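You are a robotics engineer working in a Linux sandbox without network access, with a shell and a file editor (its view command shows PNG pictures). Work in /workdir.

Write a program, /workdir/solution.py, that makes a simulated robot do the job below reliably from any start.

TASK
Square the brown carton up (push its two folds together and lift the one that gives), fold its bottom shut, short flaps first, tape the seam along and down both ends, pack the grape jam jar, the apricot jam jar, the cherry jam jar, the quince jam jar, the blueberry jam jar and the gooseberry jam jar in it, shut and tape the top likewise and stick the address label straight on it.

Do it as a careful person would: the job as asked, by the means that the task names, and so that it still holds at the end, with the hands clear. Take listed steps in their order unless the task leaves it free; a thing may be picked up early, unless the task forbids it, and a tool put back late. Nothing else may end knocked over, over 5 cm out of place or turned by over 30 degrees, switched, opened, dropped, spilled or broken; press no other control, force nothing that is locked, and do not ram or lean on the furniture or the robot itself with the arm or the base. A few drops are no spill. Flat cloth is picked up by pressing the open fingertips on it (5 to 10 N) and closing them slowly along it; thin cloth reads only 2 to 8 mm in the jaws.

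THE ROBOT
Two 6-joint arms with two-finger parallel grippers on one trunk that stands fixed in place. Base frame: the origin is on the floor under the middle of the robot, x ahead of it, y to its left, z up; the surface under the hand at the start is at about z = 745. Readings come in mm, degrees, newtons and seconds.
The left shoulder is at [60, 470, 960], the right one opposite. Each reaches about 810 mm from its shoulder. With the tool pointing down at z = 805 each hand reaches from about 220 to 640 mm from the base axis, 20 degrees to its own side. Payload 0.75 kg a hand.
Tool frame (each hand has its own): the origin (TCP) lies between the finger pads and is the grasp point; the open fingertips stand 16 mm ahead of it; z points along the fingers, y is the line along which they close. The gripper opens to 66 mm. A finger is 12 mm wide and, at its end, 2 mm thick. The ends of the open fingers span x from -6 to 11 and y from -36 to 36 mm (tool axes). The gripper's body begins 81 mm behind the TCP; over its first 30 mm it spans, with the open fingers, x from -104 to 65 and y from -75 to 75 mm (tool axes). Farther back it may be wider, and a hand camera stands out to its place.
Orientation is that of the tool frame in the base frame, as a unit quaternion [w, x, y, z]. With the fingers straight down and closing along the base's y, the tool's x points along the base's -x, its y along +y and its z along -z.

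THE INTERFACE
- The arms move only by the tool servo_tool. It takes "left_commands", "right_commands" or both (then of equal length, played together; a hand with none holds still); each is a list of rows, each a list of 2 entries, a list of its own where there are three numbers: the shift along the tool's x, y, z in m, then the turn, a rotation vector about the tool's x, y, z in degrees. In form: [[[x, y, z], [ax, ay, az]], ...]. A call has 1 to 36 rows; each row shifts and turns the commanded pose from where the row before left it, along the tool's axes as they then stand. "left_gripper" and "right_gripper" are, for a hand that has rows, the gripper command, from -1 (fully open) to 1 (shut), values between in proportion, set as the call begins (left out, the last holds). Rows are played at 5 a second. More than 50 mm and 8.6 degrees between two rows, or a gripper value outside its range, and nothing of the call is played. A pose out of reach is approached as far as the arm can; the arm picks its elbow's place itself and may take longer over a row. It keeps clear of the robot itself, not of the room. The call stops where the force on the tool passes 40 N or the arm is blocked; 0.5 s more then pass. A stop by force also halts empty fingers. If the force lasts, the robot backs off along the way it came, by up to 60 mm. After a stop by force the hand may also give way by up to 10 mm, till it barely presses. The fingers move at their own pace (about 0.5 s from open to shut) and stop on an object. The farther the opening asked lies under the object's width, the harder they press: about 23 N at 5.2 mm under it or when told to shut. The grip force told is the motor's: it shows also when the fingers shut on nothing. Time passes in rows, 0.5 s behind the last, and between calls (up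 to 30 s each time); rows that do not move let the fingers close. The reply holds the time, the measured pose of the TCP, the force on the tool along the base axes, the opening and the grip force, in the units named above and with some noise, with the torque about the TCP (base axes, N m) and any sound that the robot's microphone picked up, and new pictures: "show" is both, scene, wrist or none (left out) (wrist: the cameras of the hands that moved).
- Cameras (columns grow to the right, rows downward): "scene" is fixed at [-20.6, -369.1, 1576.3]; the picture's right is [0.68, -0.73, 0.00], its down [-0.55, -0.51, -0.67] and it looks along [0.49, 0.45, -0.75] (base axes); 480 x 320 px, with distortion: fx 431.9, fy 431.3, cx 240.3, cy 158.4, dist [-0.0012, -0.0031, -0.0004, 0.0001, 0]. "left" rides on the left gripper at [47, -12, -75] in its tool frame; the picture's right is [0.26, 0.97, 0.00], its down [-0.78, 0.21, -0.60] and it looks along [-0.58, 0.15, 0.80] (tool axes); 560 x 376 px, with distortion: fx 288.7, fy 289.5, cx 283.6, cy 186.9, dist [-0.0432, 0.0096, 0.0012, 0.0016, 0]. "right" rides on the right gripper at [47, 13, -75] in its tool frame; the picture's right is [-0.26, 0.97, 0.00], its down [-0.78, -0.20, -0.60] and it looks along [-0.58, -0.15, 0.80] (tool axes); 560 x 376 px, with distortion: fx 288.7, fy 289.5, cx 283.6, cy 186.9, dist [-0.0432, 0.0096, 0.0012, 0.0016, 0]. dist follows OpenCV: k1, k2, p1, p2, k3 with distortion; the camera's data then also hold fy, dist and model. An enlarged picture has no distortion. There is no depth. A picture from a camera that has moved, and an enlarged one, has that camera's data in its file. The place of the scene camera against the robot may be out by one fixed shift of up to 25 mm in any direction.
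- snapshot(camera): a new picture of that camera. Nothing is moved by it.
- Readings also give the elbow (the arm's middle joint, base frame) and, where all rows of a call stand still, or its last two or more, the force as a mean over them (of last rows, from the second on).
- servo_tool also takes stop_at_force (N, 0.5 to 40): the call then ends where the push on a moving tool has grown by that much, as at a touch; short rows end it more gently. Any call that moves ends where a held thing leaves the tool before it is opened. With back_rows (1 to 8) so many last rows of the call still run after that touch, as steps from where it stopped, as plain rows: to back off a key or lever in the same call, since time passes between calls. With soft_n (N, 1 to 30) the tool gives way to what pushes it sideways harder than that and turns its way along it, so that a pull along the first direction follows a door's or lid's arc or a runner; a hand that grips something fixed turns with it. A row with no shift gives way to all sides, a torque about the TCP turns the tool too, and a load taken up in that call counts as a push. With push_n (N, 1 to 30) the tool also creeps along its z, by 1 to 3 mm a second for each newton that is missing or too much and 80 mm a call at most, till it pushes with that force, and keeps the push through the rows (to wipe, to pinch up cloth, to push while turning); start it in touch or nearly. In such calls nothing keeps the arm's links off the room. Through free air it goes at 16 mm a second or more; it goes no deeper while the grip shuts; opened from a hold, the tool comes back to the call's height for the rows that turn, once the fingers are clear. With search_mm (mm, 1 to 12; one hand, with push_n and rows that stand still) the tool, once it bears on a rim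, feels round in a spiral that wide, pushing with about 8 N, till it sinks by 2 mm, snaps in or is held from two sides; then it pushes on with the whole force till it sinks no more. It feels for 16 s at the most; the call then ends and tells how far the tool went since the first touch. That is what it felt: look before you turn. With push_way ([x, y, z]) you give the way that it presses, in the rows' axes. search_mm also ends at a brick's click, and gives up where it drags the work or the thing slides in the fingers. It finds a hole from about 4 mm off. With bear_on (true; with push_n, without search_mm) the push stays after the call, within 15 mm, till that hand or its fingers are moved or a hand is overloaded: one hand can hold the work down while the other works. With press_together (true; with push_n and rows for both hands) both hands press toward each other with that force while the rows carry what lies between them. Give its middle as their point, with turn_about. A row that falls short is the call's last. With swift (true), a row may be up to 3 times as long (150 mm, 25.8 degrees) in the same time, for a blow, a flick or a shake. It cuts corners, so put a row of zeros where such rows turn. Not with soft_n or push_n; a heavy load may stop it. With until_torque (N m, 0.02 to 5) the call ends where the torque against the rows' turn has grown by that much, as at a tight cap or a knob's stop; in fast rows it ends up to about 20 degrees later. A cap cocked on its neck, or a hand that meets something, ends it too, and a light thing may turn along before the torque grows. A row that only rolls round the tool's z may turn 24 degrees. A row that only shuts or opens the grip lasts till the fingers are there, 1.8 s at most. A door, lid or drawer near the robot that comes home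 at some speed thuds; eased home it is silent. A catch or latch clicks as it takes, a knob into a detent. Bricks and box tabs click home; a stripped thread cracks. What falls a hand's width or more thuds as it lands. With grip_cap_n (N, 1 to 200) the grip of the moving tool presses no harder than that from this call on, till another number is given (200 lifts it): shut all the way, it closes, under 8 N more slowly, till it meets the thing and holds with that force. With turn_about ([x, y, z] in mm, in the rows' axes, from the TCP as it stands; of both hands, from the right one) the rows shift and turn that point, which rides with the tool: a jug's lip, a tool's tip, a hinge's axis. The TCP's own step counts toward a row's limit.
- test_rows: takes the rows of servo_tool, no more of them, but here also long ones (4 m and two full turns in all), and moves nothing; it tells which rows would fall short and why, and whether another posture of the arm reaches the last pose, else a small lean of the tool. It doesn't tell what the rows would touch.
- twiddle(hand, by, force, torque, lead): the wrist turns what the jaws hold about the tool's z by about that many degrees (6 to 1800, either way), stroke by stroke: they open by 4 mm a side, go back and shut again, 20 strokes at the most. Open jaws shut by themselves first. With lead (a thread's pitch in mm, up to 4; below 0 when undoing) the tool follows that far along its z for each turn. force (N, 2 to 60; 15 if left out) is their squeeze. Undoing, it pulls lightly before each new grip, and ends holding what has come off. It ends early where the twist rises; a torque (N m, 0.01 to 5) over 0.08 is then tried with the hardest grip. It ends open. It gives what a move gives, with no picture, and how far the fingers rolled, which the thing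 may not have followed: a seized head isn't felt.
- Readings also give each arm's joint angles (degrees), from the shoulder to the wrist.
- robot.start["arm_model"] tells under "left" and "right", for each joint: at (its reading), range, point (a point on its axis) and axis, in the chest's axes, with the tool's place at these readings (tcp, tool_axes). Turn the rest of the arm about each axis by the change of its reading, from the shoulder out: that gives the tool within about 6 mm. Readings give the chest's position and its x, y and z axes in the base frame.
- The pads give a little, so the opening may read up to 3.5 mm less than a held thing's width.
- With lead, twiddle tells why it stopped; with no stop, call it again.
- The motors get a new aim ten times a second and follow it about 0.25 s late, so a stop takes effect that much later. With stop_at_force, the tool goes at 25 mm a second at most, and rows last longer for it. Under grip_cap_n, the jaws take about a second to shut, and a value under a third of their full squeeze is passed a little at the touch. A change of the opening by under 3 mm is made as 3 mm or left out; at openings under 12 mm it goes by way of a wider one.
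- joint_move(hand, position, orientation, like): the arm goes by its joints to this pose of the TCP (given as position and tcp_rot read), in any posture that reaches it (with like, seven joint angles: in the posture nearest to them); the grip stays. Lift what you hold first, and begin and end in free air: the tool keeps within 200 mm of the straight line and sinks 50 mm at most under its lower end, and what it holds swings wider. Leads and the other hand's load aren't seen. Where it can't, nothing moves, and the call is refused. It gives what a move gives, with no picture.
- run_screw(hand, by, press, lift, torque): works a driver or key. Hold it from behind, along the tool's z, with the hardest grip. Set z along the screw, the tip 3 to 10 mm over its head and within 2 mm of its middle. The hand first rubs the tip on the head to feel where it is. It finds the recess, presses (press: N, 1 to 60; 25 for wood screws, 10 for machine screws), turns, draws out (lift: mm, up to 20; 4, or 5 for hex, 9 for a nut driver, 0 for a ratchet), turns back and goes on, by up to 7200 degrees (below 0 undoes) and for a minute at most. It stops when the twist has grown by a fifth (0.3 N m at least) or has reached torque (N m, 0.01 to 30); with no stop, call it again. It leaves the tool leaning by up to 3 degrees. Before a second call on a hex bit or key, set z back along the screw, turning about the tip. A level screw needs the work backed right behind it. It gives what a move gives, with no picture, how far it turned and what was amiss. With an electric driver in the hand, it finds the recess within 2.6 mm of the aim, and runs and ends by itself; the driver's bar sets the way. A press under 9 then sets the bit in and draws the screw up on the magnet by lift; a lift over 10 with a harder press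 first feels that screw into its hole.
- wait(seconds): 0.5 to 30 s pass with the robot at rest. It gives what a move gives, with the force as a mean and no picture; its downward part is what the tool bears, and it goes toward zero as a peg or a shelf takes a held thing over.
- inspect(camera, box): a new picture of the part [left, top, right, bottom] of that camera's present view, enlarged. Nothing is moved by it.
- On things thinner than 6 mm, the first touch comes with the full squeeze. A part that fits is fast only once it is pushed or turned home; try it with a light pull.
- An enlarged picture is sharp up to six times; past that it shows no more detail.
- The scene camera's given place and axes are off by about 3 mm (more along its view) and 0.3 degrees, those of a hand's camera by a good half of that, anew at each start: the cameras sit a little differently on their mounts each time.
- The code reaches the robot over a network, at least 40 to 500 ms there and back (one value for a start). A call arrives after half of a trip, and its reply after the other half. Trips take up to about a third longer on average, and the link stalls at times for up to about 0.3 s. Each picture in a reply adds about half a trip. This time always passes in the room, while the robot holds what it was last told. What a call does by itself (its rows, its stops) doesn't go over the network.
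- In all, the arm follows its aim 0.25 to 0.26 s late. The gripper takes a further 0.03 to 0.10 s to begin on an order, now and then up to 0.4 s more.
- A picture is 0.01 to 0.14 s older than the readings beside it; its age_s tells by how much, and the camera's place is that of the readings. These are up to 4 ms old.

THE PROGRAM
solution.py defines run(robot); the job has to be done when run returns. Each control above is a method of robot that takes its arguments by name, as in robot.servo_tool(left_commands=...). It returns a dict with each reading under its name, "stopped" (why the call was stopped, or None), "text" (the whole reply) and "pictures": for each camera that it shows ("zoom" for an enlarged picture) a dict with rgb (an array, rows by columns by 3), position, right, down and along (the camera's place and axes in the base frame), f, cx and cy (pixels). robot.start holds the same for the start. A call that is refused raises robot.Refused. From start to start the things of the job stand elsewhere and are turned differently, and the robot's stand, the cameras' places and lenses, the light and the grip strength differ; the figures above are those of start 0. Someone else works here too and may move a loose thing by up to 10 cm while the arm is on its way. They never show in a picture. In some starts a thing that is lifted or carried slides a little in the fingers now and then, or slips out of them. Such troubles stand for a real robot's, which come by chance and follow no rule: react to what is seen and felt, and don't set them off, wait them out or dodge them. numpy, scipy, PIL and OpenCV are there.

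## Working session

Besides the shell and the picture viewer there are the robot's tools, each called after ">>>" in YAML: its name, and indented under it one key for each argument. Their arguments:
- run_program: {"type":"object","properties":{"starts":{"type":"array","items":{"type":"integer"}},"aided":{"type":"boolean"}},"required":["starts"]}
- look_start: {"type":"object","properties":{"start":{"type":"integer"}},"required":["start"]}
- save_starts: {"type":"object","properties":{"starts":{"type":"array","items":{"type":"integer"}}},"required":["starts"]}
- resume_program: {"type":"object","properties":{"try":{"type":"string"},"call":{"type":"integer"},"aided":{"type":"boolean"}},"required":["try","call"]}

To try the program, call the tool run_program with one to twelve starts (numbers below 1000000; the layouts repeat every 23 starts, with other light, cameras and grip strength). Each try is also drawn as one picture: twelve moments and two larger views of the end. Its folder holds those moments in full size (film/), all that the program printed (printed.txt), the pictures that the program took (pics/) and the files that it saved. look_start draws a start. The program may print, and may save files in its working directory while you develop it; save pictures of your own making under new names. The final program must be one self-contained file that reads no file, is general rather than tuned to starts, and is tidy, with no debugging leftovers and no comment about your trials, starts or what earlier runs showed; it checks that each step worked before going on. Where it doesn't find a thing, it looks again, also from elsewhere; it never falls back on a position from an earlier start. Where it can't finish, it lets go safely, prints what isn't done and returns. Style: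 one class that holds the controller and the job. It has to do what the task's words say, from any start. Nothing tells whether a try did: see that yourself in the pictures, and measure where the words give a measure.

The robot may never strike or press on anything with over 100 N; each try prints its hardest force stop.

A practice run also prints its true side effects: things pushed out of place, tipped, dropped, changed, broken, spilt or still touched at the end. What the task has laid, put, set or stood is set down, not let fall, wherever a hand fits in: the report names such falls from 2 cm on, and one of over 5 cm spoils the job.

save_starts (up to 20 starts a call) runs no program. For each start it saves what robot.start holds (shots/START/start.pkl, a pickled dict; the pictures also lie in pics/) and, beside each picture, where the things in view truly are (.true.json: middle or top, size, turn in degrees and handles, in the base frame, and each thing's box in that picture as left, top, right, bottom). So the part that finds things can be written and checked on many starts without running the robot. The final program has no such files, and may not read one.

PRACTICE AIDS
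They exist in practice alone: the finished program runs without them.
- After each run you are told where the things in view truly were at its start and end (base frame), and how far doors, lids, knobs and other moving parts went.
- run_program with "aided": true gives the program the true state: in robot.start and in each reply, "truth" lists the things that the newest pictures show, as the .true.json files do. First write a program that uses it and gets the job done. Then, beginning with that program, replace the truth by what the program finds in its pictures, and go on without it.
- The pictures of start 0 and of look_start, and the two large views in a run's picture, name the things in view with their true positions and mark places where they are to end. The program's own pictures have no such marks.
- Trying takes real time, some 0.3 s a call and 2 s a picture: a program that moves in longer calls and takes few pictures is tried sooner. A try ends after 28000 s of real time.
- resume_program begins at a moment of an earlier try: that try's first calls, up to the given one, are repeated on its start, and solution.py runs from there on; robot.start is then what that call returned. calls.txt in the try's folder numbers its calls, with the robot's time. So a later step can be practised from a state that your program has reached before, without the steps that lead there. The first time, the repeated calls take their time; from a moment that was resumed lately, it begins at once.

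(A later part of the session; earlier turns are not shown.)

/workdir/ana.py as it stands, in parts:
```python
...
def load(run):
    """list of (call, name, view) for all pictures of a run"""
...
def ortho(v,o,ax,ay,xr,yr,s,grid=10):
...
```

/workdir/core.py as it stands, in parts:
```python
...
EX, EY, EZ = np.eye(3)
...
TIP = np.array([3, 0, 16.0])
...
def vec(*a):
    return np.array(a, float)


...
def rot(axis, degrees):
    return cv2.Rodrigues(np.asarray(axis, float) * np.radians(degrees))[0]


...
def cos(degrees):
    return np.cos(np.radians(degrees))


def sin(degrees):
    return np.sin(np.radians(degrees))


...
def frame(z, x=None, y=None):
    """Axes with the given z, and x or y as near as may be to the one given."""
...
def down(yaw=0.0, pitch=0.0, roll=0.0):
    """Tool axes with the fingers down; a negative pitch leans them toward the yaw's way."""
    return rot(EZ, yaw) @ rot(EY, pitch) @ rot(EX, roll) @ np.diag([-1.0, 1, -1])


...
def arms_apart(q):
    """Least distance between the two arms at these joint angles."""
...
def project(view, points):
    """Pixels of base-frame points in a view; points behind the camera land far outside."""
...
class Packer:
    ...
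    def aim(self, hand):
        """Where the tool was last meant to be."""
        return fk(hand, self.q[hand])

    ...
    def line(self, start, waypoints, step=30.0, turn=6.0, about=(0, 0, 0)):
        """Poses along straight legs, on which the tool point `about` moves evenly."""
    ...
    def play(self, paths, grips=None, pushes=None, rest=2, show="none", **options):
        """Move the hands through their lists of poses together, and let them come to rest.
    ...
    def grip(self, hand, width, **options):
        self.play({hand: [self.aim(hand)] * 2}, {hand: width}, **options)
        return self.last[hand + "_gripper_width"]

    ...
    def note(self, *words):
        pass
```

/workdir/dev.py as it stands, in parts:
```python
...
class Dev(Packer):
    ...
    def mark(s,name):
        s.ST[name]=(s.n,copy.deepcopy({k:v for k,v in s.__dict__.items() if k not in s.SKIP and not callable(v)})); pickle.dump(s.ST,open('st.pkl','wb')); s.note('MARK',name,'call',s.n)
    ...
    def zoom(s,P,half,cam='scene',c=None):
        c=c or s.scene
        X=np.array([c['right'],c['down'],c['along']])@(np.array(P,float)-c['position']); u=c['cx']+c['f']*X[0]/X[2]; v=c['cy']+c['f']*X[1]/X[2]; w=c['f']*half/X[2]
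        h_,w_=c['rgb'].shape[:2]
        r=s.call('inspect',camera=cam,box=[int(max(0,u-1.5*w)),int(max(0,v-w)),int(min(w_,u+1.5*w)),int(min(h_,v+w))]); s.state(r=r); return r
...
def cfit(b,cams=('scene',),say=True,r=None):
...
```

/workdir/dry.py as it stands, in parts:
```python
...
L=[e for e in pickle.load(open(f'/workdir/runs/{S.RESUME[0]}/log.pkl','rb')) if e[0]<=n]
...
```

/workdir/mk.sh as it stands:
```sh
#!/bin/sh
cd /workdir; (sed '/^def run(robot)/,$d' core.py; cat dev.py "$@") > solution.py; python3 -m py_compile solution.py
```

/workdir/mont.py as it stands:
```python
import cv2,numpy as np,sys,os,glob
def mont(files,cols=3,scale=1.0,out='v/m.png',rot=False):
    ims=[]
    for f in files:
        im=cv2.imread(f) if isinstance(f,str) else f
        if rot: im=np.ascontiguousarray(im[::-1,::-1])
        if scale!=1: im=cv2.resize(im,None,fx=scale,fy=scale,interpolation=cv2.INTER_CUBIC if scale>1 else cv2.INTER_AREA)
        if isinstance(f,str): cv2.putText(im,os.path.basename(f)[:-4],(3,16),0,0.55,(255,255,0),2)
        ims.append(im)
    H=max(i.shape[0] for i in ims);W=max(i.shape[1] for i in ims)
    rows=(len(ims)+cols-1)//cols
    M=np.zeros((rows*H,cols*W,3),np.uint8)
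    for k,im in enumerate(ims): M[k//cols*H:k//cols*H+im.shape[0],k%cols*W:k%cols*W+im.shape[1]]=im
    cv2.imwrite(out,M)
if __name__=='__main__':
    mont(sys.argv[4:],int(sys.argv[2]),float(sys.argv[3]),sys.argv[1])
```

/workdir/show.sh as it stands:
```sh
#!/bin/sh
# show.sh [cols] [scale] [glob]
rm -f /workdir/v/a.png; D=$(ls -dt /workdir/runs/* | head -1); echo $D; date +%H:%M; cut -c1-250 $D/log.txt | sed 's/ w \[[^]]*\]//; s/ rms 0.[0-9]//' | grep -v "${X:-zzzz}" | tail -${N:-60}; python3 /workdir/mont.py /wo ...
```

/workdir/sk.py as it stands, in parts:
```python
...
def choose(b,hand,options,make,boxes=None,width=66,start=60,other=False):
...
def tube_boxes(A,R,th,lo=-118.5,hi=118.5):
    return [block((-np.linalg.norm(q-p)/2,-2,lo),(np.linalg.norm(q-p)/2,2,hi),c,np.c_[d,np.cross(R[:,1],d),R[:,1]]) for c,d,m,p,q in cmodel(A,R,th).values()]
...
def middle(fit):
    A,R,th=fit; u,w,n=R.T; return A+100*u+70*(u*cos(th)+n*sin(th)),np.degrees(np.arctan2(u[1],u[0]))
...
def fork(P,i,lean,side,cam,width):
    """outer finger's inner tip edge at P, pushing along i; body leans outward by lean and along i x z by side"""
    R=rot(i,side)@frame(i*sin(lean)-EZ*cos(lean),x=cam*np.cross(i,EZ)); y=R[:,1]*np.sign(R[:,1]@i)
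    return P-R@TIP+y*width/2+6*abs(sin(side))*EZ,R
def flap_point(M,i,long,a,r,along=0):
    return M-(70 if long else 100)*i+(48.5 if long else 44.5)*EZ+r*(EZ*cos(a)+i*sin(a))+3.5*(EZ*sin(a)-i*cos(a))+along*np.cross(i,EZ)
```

View /workdir/start0/pics/000_scene.png

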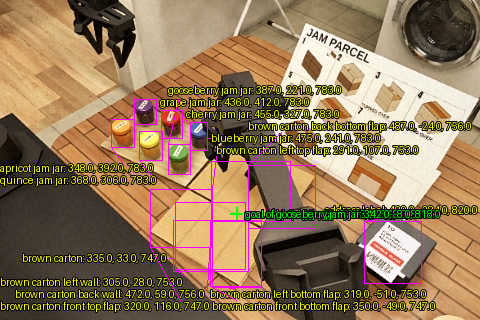

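```bash
cd /workdir && grep -l "gR" *.py; cat e7.py e8.py; cat lay.py | head -14; python3 -c "
import json
for t in json.load(open('shots/4/pics/000_scene.true.json')): print(t)
" 2>/dev/null | cut -c1-260 | head -40; ls shots/4 shots/4/pics; cut -c1-230 runs/059*/log.txt | tail -32
```

```text
e5.py
e6.py
gun.py
def job(b):
    b.cached_cal(19)
    b.swing('right',vec(380,-170,900),down(0,0))
    b.swing('left',*cam_at('left',vec(380,-170,960),380,-90,0))
    for yaw,g in ((0,66),(90,66),(90,0)):
        b.move('right',(vec(380,-170,900),down(yaw,0)),grip=g); b.grip('right',g); wzoom(b,'left',(380,-170,975),110)
RESUME=('014_start19','a')
def job(b):
    t=b.T['left wall']; Rc=rot(EZ,b.T['inside']['yaw']); ex=Rc[:,0]; c=vec(*t['pivot'])-40*ex; c[2]=745
    A=c-102*ex+1*EZ; B=c+242*ex+8*EZ; W=40
    def pl(P):
        p,R=tip(-ex,P,15,Rc[:,1]); return p-W/2*R[:,1]*np.sign(R[:,1]@ex),R
    pr=lambda P: tip(ex,P,38,Rc[:,1])
    both(b,[pl(B+12*ex+15*EZ)],[pr(A-12*ex+15*EZ)],grips={'left':W})
    both(b,[pl(B+12*ex),pl(B)],[pr(A-12*ex),pr(A)],4)
    b.state(r=both(b,[pl(B-18*ex+3*EZ)],[pr(A+16*ex)],2))
    def arc(th,over=0,dz=0): return c+(103+140*np.cos(np.radians(th))-over)*ex+(3+140*np.sin(np.radians(th))+dz)*EZ
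    b.state(r=both(b,[pl(arc(10,22))],[pr(A+16*ex)],2))
    b.state(r=both(b,[pl(arc(20,20))],[pr(A+14*ex)],4))
    b.state(r=both(b,[pl(arc(30,8))],[pr(A+4*ex)],6))
    b.state(r=both(b,[pl(arc(th,2,-2)) for th in range(35,86,5)],[pr(A+2*ex)],8))
    b.state(r=b.move('left',pl(arc(88,0,-8)),step=3))
    b.move('right',pr(A-30*ex+30*EZ),pr(A-90*ex+150*EZ)); b.state()
    b.mark('b')
    for top in (120,130,140):
        b.state(r=b.move('left',*[pl(arc(th,0,-8)) for th in range(90,top+1,5)],step=15))
        b.state(r=b.move('left',*[pl(arc(th,0,-4)) for th in range(top,top-46,-5)],step=15))
        b.state(r=b.move('left',pl(arc(top-45,-25,25)))); b.zoom(c+[0,0,70],170)
        b.move('left',pl(arc(70,-20,25)),pl(arc(70,-20,0)),pl(arc(88,0,0)),pl(arc(88,0,-8)),step=10)
import json,glob,numpy as np,cv2
from core import rot,EZ
def rect(c,yaw,a,b): return np.array([c[:2]+rot(EZ,yaw)[:2,:2]@[i*a/2,j*b/2] for i,j in((1,1),(-1,1),(-1,-1),(1,-1))])
def layout(s):
    T={}
    for f in glob.glob(f'/workdir/shots/{s}/pics/*.true.json'):
        for t in json.load(open(f))['things']: T[t['name']]=t
    l=T['address label']; i=T['brown carton inside']
    J=np.array([T[n+' jam jar']['centre'][:2] for n in 'grape apricot cherry quince blueberry gooseberry'.split() if n+' jam jar' in T])
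    u=np.linalg.svd(J-J.mean(0))[2][0]; by=np.degrees(np.arctan2(u[1],u[0]))
    Rl=rot(EZ,l['yaw'])[:2,:2]; Ri=rot(EZ,i['yaw'])[:2,:2]
    return dict(J=J,board=(J.mean(0),by),feeder=(np.array(l['centre'][:2])+Rl@[0,26],l['yaw']),label=(np.array(l['centre'][:2]),l['yaw']),flat=(np.array(i['top'][:2])+Ri@[70,42],i['yaw']))
if __name__=='__main__':
    im=np.full((4*290,6*270,3),255,np.uint8)
time_s
things
shots/4:
pics
start.pkl

shots/4/pics:
000_left.json
000_left.png
000_left.true.json
000_right.json
000_right.png
000_right.true.json
000_scene.json
000_scene.png
000_scene.true.json
121 play t283 |l [282 123 939] e[2.5 2.4 -1.4] r1 F[2 2 1] w2
   FIT A [203.5  35.2 863.8] u [-30.3   0. ] w [-0.0, -0.0, -1.0] th 87.3 rms 0.2 kb=43 fb=-2 lb=91 rb=91 
MARK b call 121
122 play t286 |r [323 30 991] e[2.3 -0.5 -2.7] r0 F[1 0 -1] w66
   FIT A [203.5  35.3 863.9] u [-30.3  -0.1] w [-0.0, 0.0, -1.0] th 87.3 rms 0.2 kb=43 fb=-2 lb=83 lt=-1 rb=88 
123 play t288 |l [281 123 939] e[1.5 2.4 -2.3] r1 F[-1 6 -1] w25
124 play t291 |l [222 135 978] e[0.5 0.3 -0.7] r0 F[1 0 -2] w25
   FIT A [201.1  21.4 863.7] u [-27.5   0. ] w [0.0, 0.0, -1.0] th 87.3 rms 0.2 kb=21 fb=-1 lb=75 rb=88 
MARK c call 124
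choose left 12.0 (30, 0, 1)
choose right 12.0 (30, 0, 1)
125 swing t293 |l [153 145 1142] e[1.4 -0.6 -4 ] r0 F[2 0 -4] w25
126 swing t296 |l [429 538 1272] e[0.7 -1.9 -4.2] r0 F[-2 -1 -4] w25
127 swing t300 |l [401 163 1114] e[0.2 3.3 3.3] r1 F[-9 5 -5] w25
128 swing t301 |l [390 139 1018] e[2.4 0.3 0.2] r0 F[8 -5 2] w25
129 swing t304 |r [272 -49 1165] e[3.2 1.6 -2.1] r1 F[4 10 6] w66
130 swing t305 |r [271 -49 1015] e[2 1.7 -2.5] r0 F[4 9 1] w66
131 play t309 |l [373 113 912] e[0.2 0.2 -0.6] r0 F[1 -1 -1] w0 |r [273 -41 982] e[-0.8 0.6 -0.2] r0 F[-1 -2 -1] w0
   FIT A [201.1  21.3 863.7] u [-27.5   0. ] w [0.0, 0.0, -1.0] th 87.3 rms 0.2 kb=21 fb=-1 lb=75 rb=88 
132 play t312 |r [297 -2 975] e[-2.4 -3 0.5] r1 F[-5 -8 1] w0
   FIT A [214.7  41.  876.8] u [-30.   -0.1] w [-0.05, -0.08, -1.0] th 89.6 rms 0.3 kb=12 fb=10 lb=75 rb=78 
133 play t316 |r [307 16 936] e[-3.5 -3.8 13.4] r0 F[-10 -21 24] w0
   FIT A [232.9  72.  863.2] u [-32.7  -0.1] w [-0.01, -0.02, -1.0] th 89.9 rms 0.2 kb=12 kt=20 fb=11 lb=75 rb=75 
134 play t320 |l [409 150 951] e[63.1 82.3 27.8] r8 F[1 0 -1] w0 STOP stopped in row 17 (left hand): the arm was blocked; the commanded pose is now the measured one [stops so far: 1]
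   FIT A [248.2  91.8 861.1] u [-32.9  -0. ] w [0.16, 0.25, -0.95] th 89.9 rms 0.2 kb=12 kt=7 fb=12 lb=76 rb=76 
99
   STATE  carton:[331, 36, 861] y-33.0 t73 kbf=11.8 ktf=6.7 fbf=11.5 inside:[361, 83, 922] y-33.0 tNone lbf=75.5 lw=89.9 rbf=75.6 rw=89.9
MARK d call 135
136 play t326 |l [398 123 1008] e[40.8 37.1 0.1] r6 F[15 11 -3] w0 |r [291 -3 1037] e[-9.5 -4.6 28.6] r2 F[-8 -10 8] w0 [stops so far: 1]
   FIT A [221.7  60.  961.7] u [-37.3   0.6] w [-0.0, -0.02, -1.0] th 89.9 rms 0.2 kb=12 kt=7 fb=12 lb=76 rb=76 
   STATE  carton:[300, -2, 963] y-37.0 t91 kbf=11.8 ktf=6.7 fbf=11.7 ftf=-19 lbf=75.6 ltf=-1.2 lw=89.9 rbf=75.6 rw=89.9
MARK e call 137
```

```bash
cd /workdir && cat e5.py e6.py; python3 -c "
import json,glob
T={}
for f in glob.glob('shots/4/pics/*.true.json'):
  for t in json.load(open(f))['things']: T[t['name']]=t
for n,t in T.items():
  t.pop('box',0); print(t)
" | cut -c1-330
```

```text
ROLLER=vec(230,-35,0)
def gun_axes(s,psi):
    X=-np.cos(np.radians(psi))*EZ+np.sin(np.radians(psi))*s; Z=np.cross(EZ,s); return np.c_[X,np.cross(Z,X),Z]
def gstate(b,cam='scene'):
    b.T.pop('red tape gun',0); r=b.call('snapshot',camera=cam); g=b.T.get('red tape gun')
    if g:
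        p,R=b.measured('right'); Rg=R@b.gR.T; o=p-Rg@b.gp
        b.note('   GUN handle err',(vec(*g['handles'][0])-o)@Rg,'centre',(vec(*g['centre'])-o)@Rg,g['yaw'],g['tilt'],[ (k,v) for k,v in g.items() if k not in('name','centre','size','yaw','tilt','foot_top_z','handles','box')],[t for t in r['truth'] if 'tape' in t['name'] and 'gun' not in t['name']])
def job(b):
    b.cached_cal(19)
    G=vec(337,-402,774); Rg=np.eye(3); b.gp=vec(40,0,-4); b.gR=down(0,-30)
    pose=lambda o,Rg:(o+Rg@b.gp,Rg@b.gR)
    at=lambda P,Rg:pose(P-Rg@ROLLER,Rg)
    p,R=pose(G,Rg)
    b.swing('right',p-90*R[:,2],R); b.move('right',(p-40*R[:,2],R),grip=50); b.move('right',(p,R),step=10); gstate(b,'right')
    b.grip('right',0); gstate(b,'right'); b.mark('g')
    b.shift('right',40*EZ,step=5); gstate(b,'right')
    b.move('right',pose(vec(250,-300,1000),Rg)); gstate(b,'right'); gstate(b)
    s=EY
    b.move('right',at(vec(400,-120,820),gun_axes(s,20)),step=20,turn=4); gstate(b,'right');gstate(b)
    b.swing('left',vec(400,150,800),down(90,0)); b.move('left',(vec(400,150,771),None),step=5)
    b.mark('v')
    b.move('right',at(vec(400,-120,775),gun_axes(s,20)),step=5); b.zoom((400,-100,800),110)
    b.move('right',at(vec(400,-120,762),gun_axes(s,20)),step=2); b.zoom((400,-100,800),110); gstate(b,'right')
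    for y in (-100,-70,-40):
        b.move('right',at(vec(400,y,764),gun_axes(s,20)),step=5); b.zoom((400,-100,800),110); gstate(b,'right')
    b.move('right',at(vec(400,-10,800),gun_axes(s,20)),step=5); b.zoom((400,-60,800),110); gstate(b,'right')
    b.mark('l')
RESUME=('018_start19','n')
def job(b):
    pose=lambda o,Rg:(o+Rg@b.gp,Rg@b.gR)
    at=lambda P,Rg:pose(P-Rg@ROLLER,Rg)
    s=EY
    b.move('left',(vec(330,170,830),None),(vec(330,170,772),None),step=15)
    for psi,z in ((-10,755),(-40,758),(38,752)):
        Rg=gun_axes(s,psi); y0=-110 if psi<0 else -20
        b.move('right',at(vec(380,y0,810),Rg),step=20,turn=4); gstate(b,'right')
        b.move('right',at(vec(380,y0,z),Rg),step=5); b.zoom((380,y0,780),70); gstate(b,'right')
        b.move('right',at(vec(380,y0+40,z+3),Rg),step=3)
        b.move('right',at(vec(380,y0+45,800),Rg),step=5); b.zoom((380,y0+20,780),70)
{'name': 'grape jam jar', 'centre': [544.0, 383.0, 783.0], 'size': [50.0, 50.0, 57.0], 'yaw': 126.0, 'tilt': 0, 'foot_top_z': [755.0, 812.0]}
{'name': 'brown carton inside', 'top': [317.0, -5.0, 818.0], 'size': [188.0, 128.0], 'yaw': 0.0}
{'name': 'apricot jam jar', 'centre': [503.0, 463.0, 783.0], 'size': [50.0, 50.0, 57.0], 'yaw': 104.0, 'tilt': 0, 'foot_top_z': [755.0, 812.0]}
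{'name': 'cherry jam jar', 'centre': [467.0, 342.0, 783.0], 'size': [50.0, 50.0, 57.0], 'yaw': 138.0, 'tilt': 0, 'foot_top_z': [755.0, 812.0]}
{'name': 'quince jam jar', 'centre': [425.0, 422.0, 783.0], 'size': [50.0, 50.0, 57.0], 'yaw': 113.0, 'tilt': 0, 'foot_top_z': [755.0, 812.0]}
{'name': 'blueberry jam jar', 'centre': [389.0, 301.0, 783.0], 'size': [50.0, 50.0, 57.0], 'yaw': 118.0, 'tilt': 0, 'foot_top_z': [755.0, 812.0]}
{'name': 'gooseberry jam jar', 'centre': [347.0, 381.0, 783.0], 'size': [50.0, 50.0, 57.0], 'yaw': 130.0, 'tilt': 0, 'foot_top_z': [755.0, 812.0]}
{'name': 'address label', 'centre': [443.0, -176.0, 820.0], 'size': [76.0, 114.0, 0.0], 'yaw': -87.0, 'tilt': 0, 'foot_top_z': [819.0, 821.0]}
{'name': 'brown carton left wall', 'centre': [286.0, 37.0, 753.0], 'moves': 'turns', 'axis': [0.01, -1.0, 0.0], 'pivot': [356.0, 37.0, 754.0], 'now': 2.0, 'shut_open': [90.0, 0.0]}
{'name': 'brown carton left bottom flap', 'centre': [287.0, -43.0, 753.0], 'handles': [[309.0, -71.0, 754.0]], 'moves': 'turns', 'axis': [1.0, 0.01, 0.03], 'pivot': [287.0, -8.0, 753.0], 'now': 0.0, 'shut_open': [90.0, 0.0]}
{'name': 'brown carton left top flap', 'centre': [286.0, 116.0, 753.0], 'handles': [[286.0, 144.0, 753.0]], 'moves': 'turns', 'axis': [-1.0, -0.01, -0.03], 'pivot': [286.0, 81.0, 753.0], 'now': 0.0, 'shut_open': [90.0, 0.0]}
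{'name': 'brown carton front bottom flap', 'centre': [317.0, -47.0, 747.0], 'handles': [[285.0, -75.0, 747.0]], 'moves': 'turns', 'axis': [-1.0, -0.01, 0.0], 'pivot': [317.0, -11.0, 747.0], 'now': 0.0, 'shut_open': [90.0, 0.0]}
{'name': 'brown carton front top flap', 'centre': [316.0, 121.0, 747.0], 'handles': [[316.0, 148.0, 747.0]], 'moves': 'turns', 'axis': [1.0, 0.01, 0.0], 'pivot': [316.0, 85.0, 747.0], 'now': 0.0, 'shut_open': [90.0, 0.0]}
{'name': 'brown carton back wall', 'centre': [456.0, 38.0, 756.0], 'moves': 'turns', 'axis': [0.01, -1.0, 0.0], 'pivot': [556.0, 38.0, 754.0], 'now': 178.0, 'shut_open': [90.0, 0.0]}
{'name': 'brown carton back bottom flap', 'centre': [457.0, -46.0, 756.0], 'handles': [[490.0, -73.0, 756.0]], 'moves': 'turns', 'axis': [1.0, 0.01, 0.0], 'pivot': [457.0, -11.0, 756.0], 'now': 0.0, 'shut_open': [90.0, 0.0]}
{'name': 'brown carton back top flap', 'centre': [456.0, 121.0, 756.0], 'handles': [[456.0, 149.0, 756.0]], 'moves': 'turns', 'axis': [-1.0, -0.01, 0.0], 'pivot': [456.0, 86.0, 756.0], 'now': 0.0, 'shut_open': [90.0, 0.0]}
```

```bash
cd /workdir && cat > e25.py <<'E'
RESUME=('059_start4','b')
def job(b):
    cfit(b); M,yaw=middle(b.fit); M=M-3.5*EZ; u=rot(EZ,yaw)@EX; v=np.cross(EZ,u); dry=hasattr(b,'dry')
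    def go(step=12,grips=None,pushes=None,**L): return cfit(b,r=b.play({h:b.line(b.aim(h),P,step) for h,P in L.items()},grips,pushes,show='scene'))
    r=lambda a,r,up=0:fork(flap_point(M,-u,0,a,r)-15*v+up*EZ,-u,0,-14,-1,66)
    cam=np.sign(b.aim('left')[1][:,1]@v)
    def l(a,back=0,al=-70,lean=55):
        H=M+70*v+48.5*EZ; R=frame(u*sin(lean)-EZ*cos(lean),y=cam*v); p=1.75*v+al*u+32*EZ-R@TIP-back*R[:,2]; T=rot(u,a)
        return H+T@p,T@R
    go(right=[r(92,67,70)],pushes={'right':0*EZ})
    go(left=[l(a) for a in (50,55)]); go(left=[l(a) for a in (60,65)])
    g=lambda a,r,out,*o:fork(flap_point(M,v,1,a,r)-out*v+35*u,v,*o,0)
    o=choose(b,'right',[(30,s,c) for s in (0,10,-10,20,-20) for c in (1,-1)],lambda *s:[g(*a,*s) for a in((0,95,30),(0,50,0),(45,50,0),(90,50,0))],other=True)
    f=lambda a,r,out=0:g(a,r,out,*o)
    b.extra=tube_boxes(*b.fit); b.go('right',f(0,95,30),f(90,50))
    go(right=[f(0,60,20)],grips={'right':0}); go(right=[f(a,58) for a in (0,15,30)],step=8)
    if b.flaps['front bottom flap']<18 and not dry: return
    go(right=[f(a,48) for a in (45,60,75,92)],step=8,pushes={'right':-10*EZ}); b.note(round(arms_apart(b.q))); b.mark('a')
    go(left=[l(a) for a in (55,45,35)],pushes={'left':0*EZ}); b.grip('left',30); go(left=[l(30,70)])
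    def s(a,r,out=0,al=-72,lean=50):
        R=frame(u*sin(lean)-EZ*cos(lean),y=cam*v); return flap_point(M,-v,1,a,r)+(out-33)*v+al*u-R@TIP+6*sin(lean)*EZ,R
    go(left=[s(0,90,5)],grips={'left':66}); go(left=[s(10,55),s(30,52),s(45,48)]); go(left=[s(60,44),s(75,40),s(91,37)],pushes={'left':-16*EZ},step=6); b.note(round(arms_apart(b.q)))
    go(right=[f(60,55),f(20,90,20)],pushes={'right':0*EZ}); b.zoom(M+50*EZ,130); b.M,b.u=M,u; b.mark('b')
    b.go('right',(vec(350,-400,1000),down(0))); b.grip('right',66,show='wrist'); b.note(b.T.get('red tape gun')); b.zoom(M+50*EZ,130); b.mark('c')
E
./mk.sh sk.py e25.py && python3 dry.py
```

```text
dry ok
choose right 12.0 (30, 0, 1) ; 34 ; 61 ; None ; 
```

>>> resume_program:
  try: "059_start4"
  call: 121
  aided: true

```text
start 4: the program ran to its end; ended at 301 s after 8 calls; force stops 0; side effects: jam carton back bottom is still touched; jam carton front bottom is still touched; picture: runs/060_start4/film.png
truly, at the start (base frame, mm): grape jam jar middle [544.0, 383.0, 783.0], turned 126.0 degrees; brown carton inside top [317.0, -5.0, 818.0], turned 0.0 degrees; apricot jam jar middle [503.0, 463.0, 783.0], turned 104.0 degrees; cherry jam jar middle [467.0, 342.0, 783.0], turned 138.0 degrees; quince jam jar middle [425.0, 422.0, 783.0], turned 113.0 degrees; blueberry jam jar middle [389.0, 301.0, 783.0], turned 118.0 degrees; gooseberry jam jar middle [347.0, 381.0, 783.0], turned 130.0 degrees; address label middle [443.0, -176.0, 820.0], turned -87.0 degrees; brown carton left wall middle [286.0, 37.0, 753.0], turned to 2.0 degrees (shut 90.0, open 0.0); brown carton left bottom flap middle [287.0, -43.0, 753.0], turned to 0.0 degrees (shut 90.0, open 0.0); brown carton left top flap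 middle [286.0, 116.0, 753.0], turned to 0.0 degrees (shut 90.0, open 0.0); brown carton front bottom flap middle [317.0, -47.0, 747.0], turned to 0.0 degrees (shut 90.0, open 0.0); brown carton front top flap middle [316.0, 121.0, 747.0], turned to 0.0 degrees (shut 90.0, open 0.0); brown carton back wall middle [456.0, 38.0, 756.0], turned to 178.0 degrees (shut 90.0, open 0.0); brown carton back bottom flap middle [457.0, -46.0, 756.0], turned to 0.0 degrees (shut 90.0, open 0.0); brown carton back top flap middle [456.0, 121.0, 756.0], turned to 0.0 degrees (shut 90.0, open 0.0)
truly, at the end (base frame, mm): brown carton middle [308.0, -12.0, 864.0], turned -24.0 degrees; grape jam jar middle [544.0, 383.0, 783.0], turned 126.0 degrees; brown carton inside top [338.0, 53.0, 906.0], turned -24.0 degrees; apricot jam jar middle [503.0, 463.0, 783.0], turned 104.0 degrees; cherry jam jar middle [467.0, 342.0, 783.0], turned 138.0 degrees; quince jam jar middle [425.0, 422.0, 783.0], turned 113.0 degrees; blueberry jam jar middle [389.0, 301.0, 783.0], turned 118.0 degrees; gooseberry jam jar middle [347.0, 381.0, 783.0], turned 130.0 degrees; address label middle [443.0, -176.0, 820.0], turned -87.0 degrees; brown carton front bottom flap middle [312.0, -5.0, 947.0], turned to 12.7 degrees (shut 90.0, open 0.0); brown carton left bottom flap middle [279.0, 78.0, 910.0], turned to 86.8 degrees (shut 90.0, open 0.0); brown carton left wall middle [247.0, 94.0, 864.0], turned to 87.6 degrees (shut 90.0, open 0.0); brown carton back bottom flap middle [359.0, 87.0, 928.0], turned to 64.1 degrees (shut 90.0, open 0.0); brown carton right bottom flap middle [401.0, 27.0, 909.0], turned to 88.9 degrees (shut 90.0, open 0.0); brown carton back wall middle [372.0, 117.0, 864.0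], turned to 92.4 degrees (shut 90.0, open 0.0); brown carton left top flap middle [246.0, 94.0, 784.0], turned to -1.3 degrees (shut 90.0, open 0.0)
truly, parts that move: brown carton left wall turns from 90 (shut) to 0 (open) degrees: 2 at the start, 2 to 87.6 on the way, 87.6 at the end; brown carton left bottom flap turns from 90 (shut) to 0 (open) degrees: 0 at the start, 0 to 90.8 on the way, 86.8 at the end; brown carton left top flap turns from 90 (shut) to 0 (open) degrees: 0 at the start, -1.3 to 0 on the way, -1.3 at the end; brown carton front bottom flap turns from 90 (shut) to 0 (open) degrees: 0 at the start, -1.5 to 12.7 on the way, 12.7 at the end; brown carton front top flap turns from 90 (shut) to 0 (open) degrees: 0 at the start, 0 to 1.5 on the way, 1.5 at the end; brown carton back wall turns from 90 (shut) to 0 (open) degrees: 178 at the start, 92.4 to 178 on the way, 92.4 at the end; brown carton back bottom flap turns from 90 (shut) to 0 (open) degrees: 0 at the start, 0 to 64.1 on the way, 64.1 at the end; brown carton back top flap turns from 90 (shut) to 0 (open) degrees: 0 at the start, -0.3 to 0.5 on the way, -0.3 at the end
```

```bash
cd /workdir && ./show.sh 2 1
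```

```text
/workdir/runs/060_start4
03:57
   FIT A [203.5  35.3 864. ] u [-30.3  -0.1] th 87.3 kb=43 fb=-2 ft=2 lb=91 lt=-1 rb=91 
123 play t287 |r [322 30 991] e[2.4 0.2 -2.3] r0 F[1 3 -2] w66
   FIT A [203.5  35.3 863.9] u [-30.3  -0.1] th 87.3 kb=43 fb=-2 lb=83 lt=-1 rb=88 
124 play t289 |l [277 117 934] e[1.8 1.7 -1.8] r1 F[0 -1 2] w2
   FIT A [202.4  33.5 863.9] u [-30.2  -0.1] th 87.2 kb=53 fb=-2 lb=85 lt=-1 rb=89 
125 play t291 |l [275 113 927] e[1.4 1.8 -1.8] r1 F[0 0 3] w2
   FIT A [202.2  33.  863.8] u [-30.2  -0. ] th 87.4 kb=63 fb=-2 lb=86 lt=-1 rb=89 
choose right 12.0 (30, 0, 1)
126 swing t294 |r [286 -86 1110] e[-1.1 4.1 -1.4] r0 F[4 10 4] w66
127 swing t295 |r [299 -68 1026] e[-0.4 1.1 7.9] r1 F[-1 0 3] w66
128 play t298 |r [304 -61 983] e[-0.8 -0.3 -0.1] r0 F[-1 -2 0] w0
   FIT A [202.1  33.  863.8] u [-30.2  -0. ] th 87.4 kb=63 fb=-2 lb=86 lt=-1 rb=89 
129 play t301 |r [330 -22 973] e[0.6 -4.7 -1.8] r1 F[-3 -7 -1] w0
   FIT A [217.5  30.5 864. ] u [-24.   -0.1] th 87.6 kb=64 fb=13 lb=87 lt=-1 rb=89 
```

```bash
cd /workdir && python3 - <<'E'
s=open('e25.py').read()
s=s.replace("go(left=[l(a) for a in (60,65)])","go(left=[l(a) for a in (60,65)],pushes={'left':-12*EZ})").replace("-out*v+35*u","-out*v-25*u").replace("for s in (0,10,-10,20,-20) for c","for s in (0,10,-10,20,-20,30,-30) for c")
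s=s.replace("go(right=[f(a,58) for a in (0,15,30)],step=8)","go(right=[f(a,62) for a in (0,8,15)],step=8); go(right=[f(a,60) for a in (22,30)],step=8)")
open('e25.py','w').write(s)
E
./mk.sh sk.py e25.py && python3 dry.py
```

```text
dry ok
choose right 12.0 (30, 0, -1) ; 19 ; 31 ; None ; 
```

>>> resume_program:
  try: "059_start4"
  call: 121
  aided: true

```text
start 4: the program ran to its end; ended at 337 s after 22 calls; force stops 0; side effects: jam carton back bottom is still touched; jam carton front bottom is still touched; picture: runs/061_start4/film.png
truly, at the start (base frame, mm): grape jam jar middle [544.0, 383.0, 783.0], turned 126.0 degrees; brown carton inside top [317.0, -5.0, 818.0], turned 0.0 degrees; apricot jam jar middle [503.0, 463.0, 783.0], turned 104.0 degrees; cherry jam jar middle [467.0, 342.0, 783.0], turned 138.0 degrees; quince jam jar middle [425.0, 422.0, 783.0], turned 113.0 degrees; blueberry jam jar middle [389.0, 301.0, 783.0], turned 118.0 degrees; gooseberry jam jar middle [347.0, 381.0, 783.0], turned 130.0 degrees; address label middle [443.0, -176.0, 820.0], turned -87.0 degrees; brown carton left wall middle [286.0, 37.0, 753.0], turned to 2.0 degrees (shut 90.0, open 0.0); brown carton left bottom flap middle [287.0, -43.0, 753.0], turned to 0.0 degrees (shut 90.0, open 0.0); brown carton left top flap middle [286.0, 116.0, 753.0], turned to 0.0 degrees (shut 90.0, open 0.0); brown carton front bottom flap middle [317.0, -47.0, 747.0], turned to 0.0 degrees (shut 90.0, open 0.0); brown carton front top flap middle [316.0, 121.0, 747.0], turned to 0.0 degrees (shut 90.0, open 0.0); brown carton back wall middle [456.0, 38.0, 756.0], turned to 178.0 degrees (shut 90.0, open 0.0); brown carton back bottom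 flap middle [457.0, -46.0, 756.0], turned to 0.0 degrees (shut 90.0, open 0.0); brown carton back top flap middle [456.0, 121.0, 756.0], turned to 0.0 degrees (shut 90.0, open 0.0)
truly, at the end (base frame, mm): brown carton middle [292.0, -20.0, 864.0], turned -30.0 degrees; grape jam jar middle [544.0, 383.0, 783.0], turned 126.0 degrees; brown carton inside top [327.0, 42.0, 906.0], turned -30.0 degrees; apricot jam jar middle [503.0, 463.0, 783.0], turned 104.0 degrees; cherry jam jar middle [467.0, 342.0, 783.0], turned 138.0 degrees; quince jam jar middle [425.0, 422.0, 783.0], turned 113.0 degrees; blueberry jam jar middle [389.0, 301.0, 783.0], turned 118.0 degrees; gooseberry jam jar middle [347.0, 381.0, 783.0], turned 130.0 degrees; address label middle [443.0, -176.0, 820.0], turned -87.0 degrees; brown carton left bottom flap middle [271.0, 73.0, 908.0], turned to 89.6 degrees (shut 90.0, open 0.0); brown carton left wall middle [240.0, 92.0, 864.0], turned to 88.4 degrees (shut 90.0, open 0.0); brown carton front bottom flap middle [309.0, 11.0, 913.0], turned to 89.3 degrees (shut 90.0, open 0.0); brown carton back bottom flap middle [348.0, 72.0, 912.0], turned to 89.5 degrees (shut 90.0, open 0.0); brown carton back wall middle [366.0, 103.0, 864.0], turned to 91.6 degrees (shut 90.0, open 0.0); brown carton left top flap middle [239.0, 92.0, 784.0], turned to -1.3 degrees (shut 90.0, open 0.0); brown carton right bottom flap middle [387.0, 9.0, 908.0], turned to 89.7 degrees (shut 90.0, open 0.0)
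truly, parts that move: brown carton left wall turns from 90 (shut) to 0 (open) degrees: 2 at the start, 2 to 88.4 on the way, 88.4 at the end; brown carton left bottom flap turns from 90 (shut) to 0 (open) degrees: 0 at the start, 0 to 90.8 on the way, 89.6 at the end; brown carton left top flap turns from 90 (shut) to 0 (open) degrees: 0 at the start, -1.3 to 0 on the way, -1.3 at the end; brown carton front bottom flap turns from 90 (shut) to 0 (open) degrees: 0 at the start, -1.5 to 90 on the way, 89.3 at the end; brown carton front top flap turns from 90 (shut) to 0 (open) degrees: 0 at the start, 0 to 3.6 on the way, 3.6 at the end; brown carton back wall turns from 90 (shut) to 0 (open) degrees: 178 at the start, 91.6 to 178 on the way, 91.6 at the end; brown carton back bottom flap turns from 90 (shut) to 0 (open) degrees: 0 at the start, 0 to 90 on the way, 89.5 at the end; brown carton back top flap turns from 90 (shut) to 0 (open) degrees: 0 at the start, -0.7 to 2.2 on the way, 2.2 at the end
```

```bash
cd /workdir && N=32 ./show.sh 2 1
```

```text
/workdir/runs/061_start4
04:00
128 play t298 |r [258 -31 985] e[-0.1 1.7 1.8] r0 F[0 1 0] w0
   FIT A [201.5  33.1 863.9] u [-30.2  -0.1] th 87.3 kb=64 fb=-2 lb=87 lt=-1 rb=89 
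129 play t301 |r [275 -6 981] e[-1.1 -4.3 -2.3] r1 F[-3 -8 -1] w0
   FIT A [204.2  33.4 864. ] u [-29.8  -0.1] th 87.7 kb=65 fb=12 lb=87 lt=-1 rb=89 
130 play t303 |r [283 8 976] e[-0.2 -2.8 -0.6] r1 F[-2 -5 0] w0
   FIT A [206.8  34.3 863.9] u [-29.6  -0.1] th 88.0 kb=65 kt=2 fb=26 lb=87 lt=-1 rb=89 
131 play t307 |r [295 30 933] e[1.1 1.1 8 ] r1 F[0 -3 10] w0
   FIT A [206.9  34.3 864. ] u [-29.6  -0.1] th 88.2 kb=65 fb=78 lb=89 lt=-1 rb=89 
19
MARK a call 131
132 play t310 |l [283 126 944] e[1.8 1.8 -2.2] r1 F[-1 -3 1] w2
   FIT A [206.5  32.2 863.7] u [-29.6  -0. ] th 88.4 kb=34 fb=84 lb=89 rb=89 
133 play t312 |l [283 126 944] e[1.9 1.6 -1.3] r1 F[0 0 -2] w30
134 play t315 |l [223 140 982] e[-0.1 0.6 0.1] r0 F[0 -2 -1] w30
   FIT A [206.1  32.  863.8] u [-29.6   0. ] th 88.4 kb=34 fb=85 lb=89 rb=89 
135 play t318 |l [280 124 1018] e[0.2 -0.6 2.3] r0 F[0 2 -1] w66
   FIT A [206.1  32.  863.7] u [-29.6  -0. ] th 88.5 kb=34 fb=85 lb=90 rb=89 
136 play t322 |l [260 90 964] e[0.8 0.5 1 ] r0 F[0 0 1] w66
   FIT A [206.1  32.  863.7] u [-29.6   0. ] th 88.5 kb=42 fb=86 lb=90 rb=89 
137 play t325 |l [258 86 927] e[0.9 1 -1.6] r1 F[1 2 7] w66
   FIT A [205.6  31.1 863.9] u [-29.6  -0.1] th 88.5 kb=90 fb=90 lb=90 lt=-1 rb=90 
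31
138 play t329 |r [275 -6 1008] e[1.6 0.5 -0.5] r0 F[2 4 -1] w0
   FIT A [205.6  30.9 864. ] u [-29.6  -0.1] th 88.5 kb=90 fb=90 ft=4 lb=90 lt=-1 rb=90 
   STATE  carton:[292, -20, 864] y-30.0 t90 kbf=89.7 fbf=89.5 inside:[327, 42, 906] y-30.0 tNone lbf=89.6 ltf=-1.3 lw=88.4 rbf=89.7
MARK b call 139
140 swing t332 |r [353 -399 1070] e[3.3 1.1 -0.1] r0 F[7 4 3] w0
141 swing t333 |r [352 -399 1006] e[1.8 0.6 5.9] r1 F[1 1 4] w0
142 play t336 |r [352 -399 1003] e[1.8 0.9 3.3] r1 F[2 1 3] w66
None
   STATE  carton:[292, -20, 864] y-30.0 t90 kbf=89.5 fbf=89.3 inside:[327, 42, 906] y-30.0 tNone lbf=89.6 ltf=-1.3 lw=88.4 rbf=89.7
MARK c call 143
```

```bash
cd /workdir; ls runs/061_start4/pics | tail -5; python3 - <<'E'
import pickle
L=pickle.load(open('/workdir/runs/061_start4/log.pkl','rb'))
for e in L[-2:]:
    for t in e[3]['truth']:
        if 'carton' not in t['name']: print(t)
E
python3 mont.py v/a.png 2 1 $(ls runs/061_start4/pics/*right.png | tail -1) $(ls runs/061_start4/pics/*zoom.png | tail -1)
```

```text
187_zoom.png
190_right.json
190_right.png
191_zoom.json
191_zoom.png
{'name': 'grape jam jar', 'centre': [544.0, 383.0, 783.0], 'size': [50.0, 50.0, 57.0], 'yaw': 126.0, 'tilt': 0, 'foot_top_z': [755.0, 812.0]}
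{'name': 'apricot jam jar', 'centre': [503.0, 463.0, 783.0], 'size': [50.0, 50.0, 57.0], 'yaw': 104.0, 'tilt': 0, 'foot_top_z': [755.0, 812.0]}
{'name': 'cherry jam jar', 'centre': [467.0, 342.0, 783.0], 'size': [50.0, 50.0, 57.0], 'yaw': 138.0, 'tilt': 0, 'foot_top_z': [755.0, 812.0]}
{'name': 'quince jam jar', 'centre': [425.0, 422.0, 783.0], 'size': [50.0, 50.0, 57.0], 'yaw': 113.0, 'tilt': 0, 'foot_top_z': [755.0, 812.0]}
{'name': 'blueberry jam jar', 'centre': [389.0, 301.0, 783.0], 'size': [50.0, 50.0, 57.0], 'yaw': 118.0, 'tilt': 0, 'foot_top_z': [755.0, 812.0]}
{'name': 'gooseberry jam jar', 'centre': [347.0, 381.0, 783.0], 'size': [50.0, 50.0, 57.0], 'yaw': 130.0, 'tilt': 0, 'foot_top_z': [755.0, 812.0]}
{'name': 'address label', 'centre': [443.0, -176.0, 820.0], 'size': [76.0, 114.0, 0.0], 'yaw': -87.0, 'tilt': 0, 'foot_top_z': [819.0, 821.0]}
{'name': 'grape jam jar', 'centre': [544.0, 383.0, 783.0], 'size': [50.0, 50.0, 57.0], 'yaw': 126.0, 'tilt': 0, 'foot_top_z': [755.0, 812.0]}
{'name': 'apricot jam jar', 'centre': [503.0, 463.0, 783.0], 'size': [50.0, 50.0, 57.0], 'yaw': 104.0, 'tilt': 0, 'foot_top_z': [755.0, 812.0]}
{'name': 'cherry jam jar', 'centre': [467.0, 342.0, 783.0], 'size': [50.0, 50.0, 57.0], 'yaw': 138.0, 'tilt': 0, 'foot_top_z': [755.0, 812.0]}
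{'name': 'quince jam jar', 'centre': [425.0, 422.0, 783.0], 'size': [50.0, 50.0, 57.0], 'yaw': 113.0, 'tilt': 0, 'foot_top_z': [755.0, 812.0]}
{'name': 'blueberry jam jar', 'centre': [389.0, 301.0, 783.0], 'size': [50.0, 50.0, 57.0], 'yaw': 118.0, 'tilt': 0, 'foot_top_z': [755.0, 812.0]}
{'name': 'gooseberry jam jar', 'centre': [347.0, 381.0, 783.0], 'size': [50.0, 50.0, 57.0], 'yaw': 130.0, 'tilt': 0, 'foot_top_z': [755.0, 812.0]}
{'name': 'address label', 'centre': [443.0, -176.0, 820.0], 'size': [76.0, 114.0, 0.0], 'yaw': -87.0, 'tilt': 0, 'foot_top_z': [819.0, 821.0]}
```

View /workdir/v/a.png

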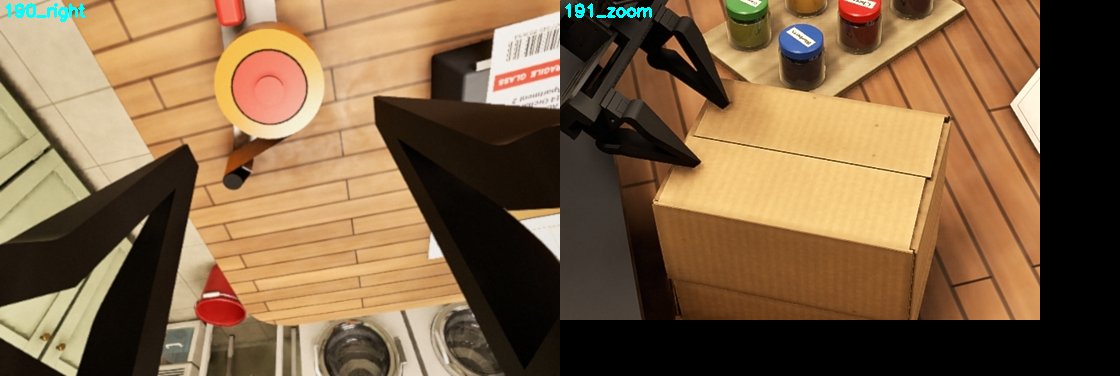

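```bash
cd /workdir && python3 - <<'E'
import pickle,glob,json
seen={}
for f in sorted(glob.glob('runs/*/log.pkl')):
    try: L=pickle.load(open(f,'rb'))
    except Exception: continue
    for e in L:
        try: r=e[3]
        except Exception: continue
        if not isinstance(r,dict): continue
        for t in r.get('truth') or []:
            if 'gun' in t['name'] or 'feeder' in t['name']:
                k=(f.split('_')[1].split('/')[0],t['name'])
                if k not in seen: seen[k]=1; print(f,t)
for s in range(23):
  for f in glob.glob(f'shots/{s}/pics/*.true.json'):
    for t in json.load(open(f))['things']:
        if 'gun' in t['name']: print(s,f[-20:],t['centre'],t['yaw'],t['handles'])
E
cat ana.py; ls runs | head -30 | tr '\n' ' '
```

```text
runs/005_start1/log.pkl {'name': 'red tape gun', 'centre': [407.0, -427.0, 774.0], 'size': [307.0, 125.0, 58.0], 'yaw': 6.0, 'tilt': 0, 'foot_top_z': [745.0, 803.0], 'handles': [[316.0, -455.0, 774.0]]}
runs/005_start1/log.pkl {'name': 'label feeder', 'centre': [467.0, -215.0, 782.0], 'size': [120.0, 118.0, 75.0], 'yaw': -96.0, 'tilt': 0, 'foot_top_z': [745.0, 820.0]}
runs/008_start13/log.pkl {'name': 'red tape gun', 'centre': [397.0, -544.0, 774.0], 'size': [307.0, 125.0, 58.0], 'yaw': -6.0, 'tilt': 0, 'foot_top_z': [745.0, 803.0], 'handles': [[302.0, -552.0, 774.0]]}
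runs/008_start13/log.pkl {'name': 'label feeder', 'centre': [561.0, -358.0, 782.0], 'size': [120.0, 118.0, 75.0], 'yaw': -97.0, 'tilt': 0, 'foot_top_z': [745.0, 820.0]}
runs/008_start19/log.pkl {'name': 'red tape gun', 'centre': [430.0, -385.0, 774.0], 'size': [307.0, 125.0, 58.0], 'yaw': 0.0, 'tilt': 0, 'foot_top_z': [745.0, 803.0], 'handles': [[337.0, -402.0, 774.0]]}
runs/008_start19/log.pkl {'name': 'label feeder', 'centre': [510.0, -235.0, 782.0], 'size': [120.0, 118.0, 75.0], 'yaw': -90.0, 'tilt': 0, 'foot_top_z': [745.0, 820.0]}
runs/008_start4/log.pkl {'name': 'red tape gun', 'centre': [363.0, -420.0, 774.0], 'size': [307.0, 125.0, 58.0], 'yaw': -7.0, 'tilt': 0, 'foot_top_z': [745.0, 803.0], 'handles': [[268.0, -425.0, 774.0]]}
runs/008_start4/log.pkl {'name': 'label feeder', 'centre': [469.0, -175.0, 782.0], 'size': [120.0, 118.0, 75.0], 'yaw': -87.0, 'tilt': 0, 'foot_top_z': [745.0, 820.0]}
import pickle,sys,glob
from core import *
np.set_printoptions(precision=1,suppress=True,linewidth=200)
class R0: pass
def load(run):
    """list of (call, name, view) for all pictures of a run"""
    out=[]; last=None
    for n,tool,a,r,q,off,mount in pickle.load(open(glob.glob(f'/workdir/runs/{run}*')[0]+'/log.pkl','rb')):
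        if 'left_position' in r: last=r
        for name,pic in (r.get('pictures') or {}).items() if last else ():
            hand=a.get('camera') if name=='zoom' else name
            b=Packer.__new__(Packer); b.last=last; b.offset=off; b.mount=mount
            out.append((n,name,b.view(pic,hand if hand in HANDS else None),r))
    return out
def ortho(v,o,ax,ay,xr,yr,s,grid=10):
    x,y=np.meshgrid(np.arange(xr[0],xr[1],1/s),np.arange(yr[1],yr[0],-1/s))
    im=sample(v['rgb'],project(v,o+x[...,None]*ax+y[...,None]*ay))[...,::-1].copy()
    if grid:
        ov=im.copy()
        for gx in range(int(np.ceil(xr[0]/grid))*grid,int(xr[1]),grid):
            u=int((gx-xr[0])*s); cv2.line(ov,(u,0),(u,im.shape[0]),(255,255,0),1)
            if gx%(2*grid)==0: cv2.putText(im,str(gx),(u+1,10),0,0.35,(255,255,255),1)
        for gy in range(int(np.ceil(yr[0]/grid))*grid,int(yr[1]),grid):
            u=int((yr[1]-gy)*s); cv2.line(ov,(0,u),(im.shape[1],u),(255,255,0),1)
            if gy%(2*grid)==0: cv2.putText(im,str(gy),(1,u-1),0,0.35,(255,255,255),1)
        im=cv2.addWeighted(im,0.75,ov,0.25,0)
    return im
003_start7 004_start1 005_start1 006_start9 007_start13 007_start4 008_start13 008_start19 008_start4 009_start19 010_start19 011_start19 012_start19 013_start19 014_start19 015_start19 016_start19 017_start19 018_start19 019_start19 020_start19 021_start19 022_start19 023_start19 024_start19 025_start4 026_start4 027_start4 028_start13 029_start13 
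```

```bash
cd /workdir && python3 - <<'E'
from ana import *
V=load('008_start4')
G=vec(268,-425,774); Rg=rot(EZ,-7)
ims=[]
for n,name,v,r in V:
    if name!='right': continue
    u=project(v,np.array([G+Rg@vec(x,0,0) for x in(-65,120,240)]))
    if (u>0).all() and (u<[560,376]).all(): ims.append(ortho(v,G,Rg[:,0],Rg[:,1],(-80,260),(-70,95),1.6,20))
print(len(ims)); cv2.imwrite('v/b.png',np.hstack(ims[:2]))
E
ls runs/019_start19/pics | grep zoom.png | tr '\n' ' '; python3 mont.py v/a.png 3 0.8 $(ls runs/019_start19/pics/*zoom.png | tail -6)
```

```text
1
077_zoom.png 083_zoom.png 088_zoom.png 093_zoom.png 098_zoom.png 103_zoom.png 
```

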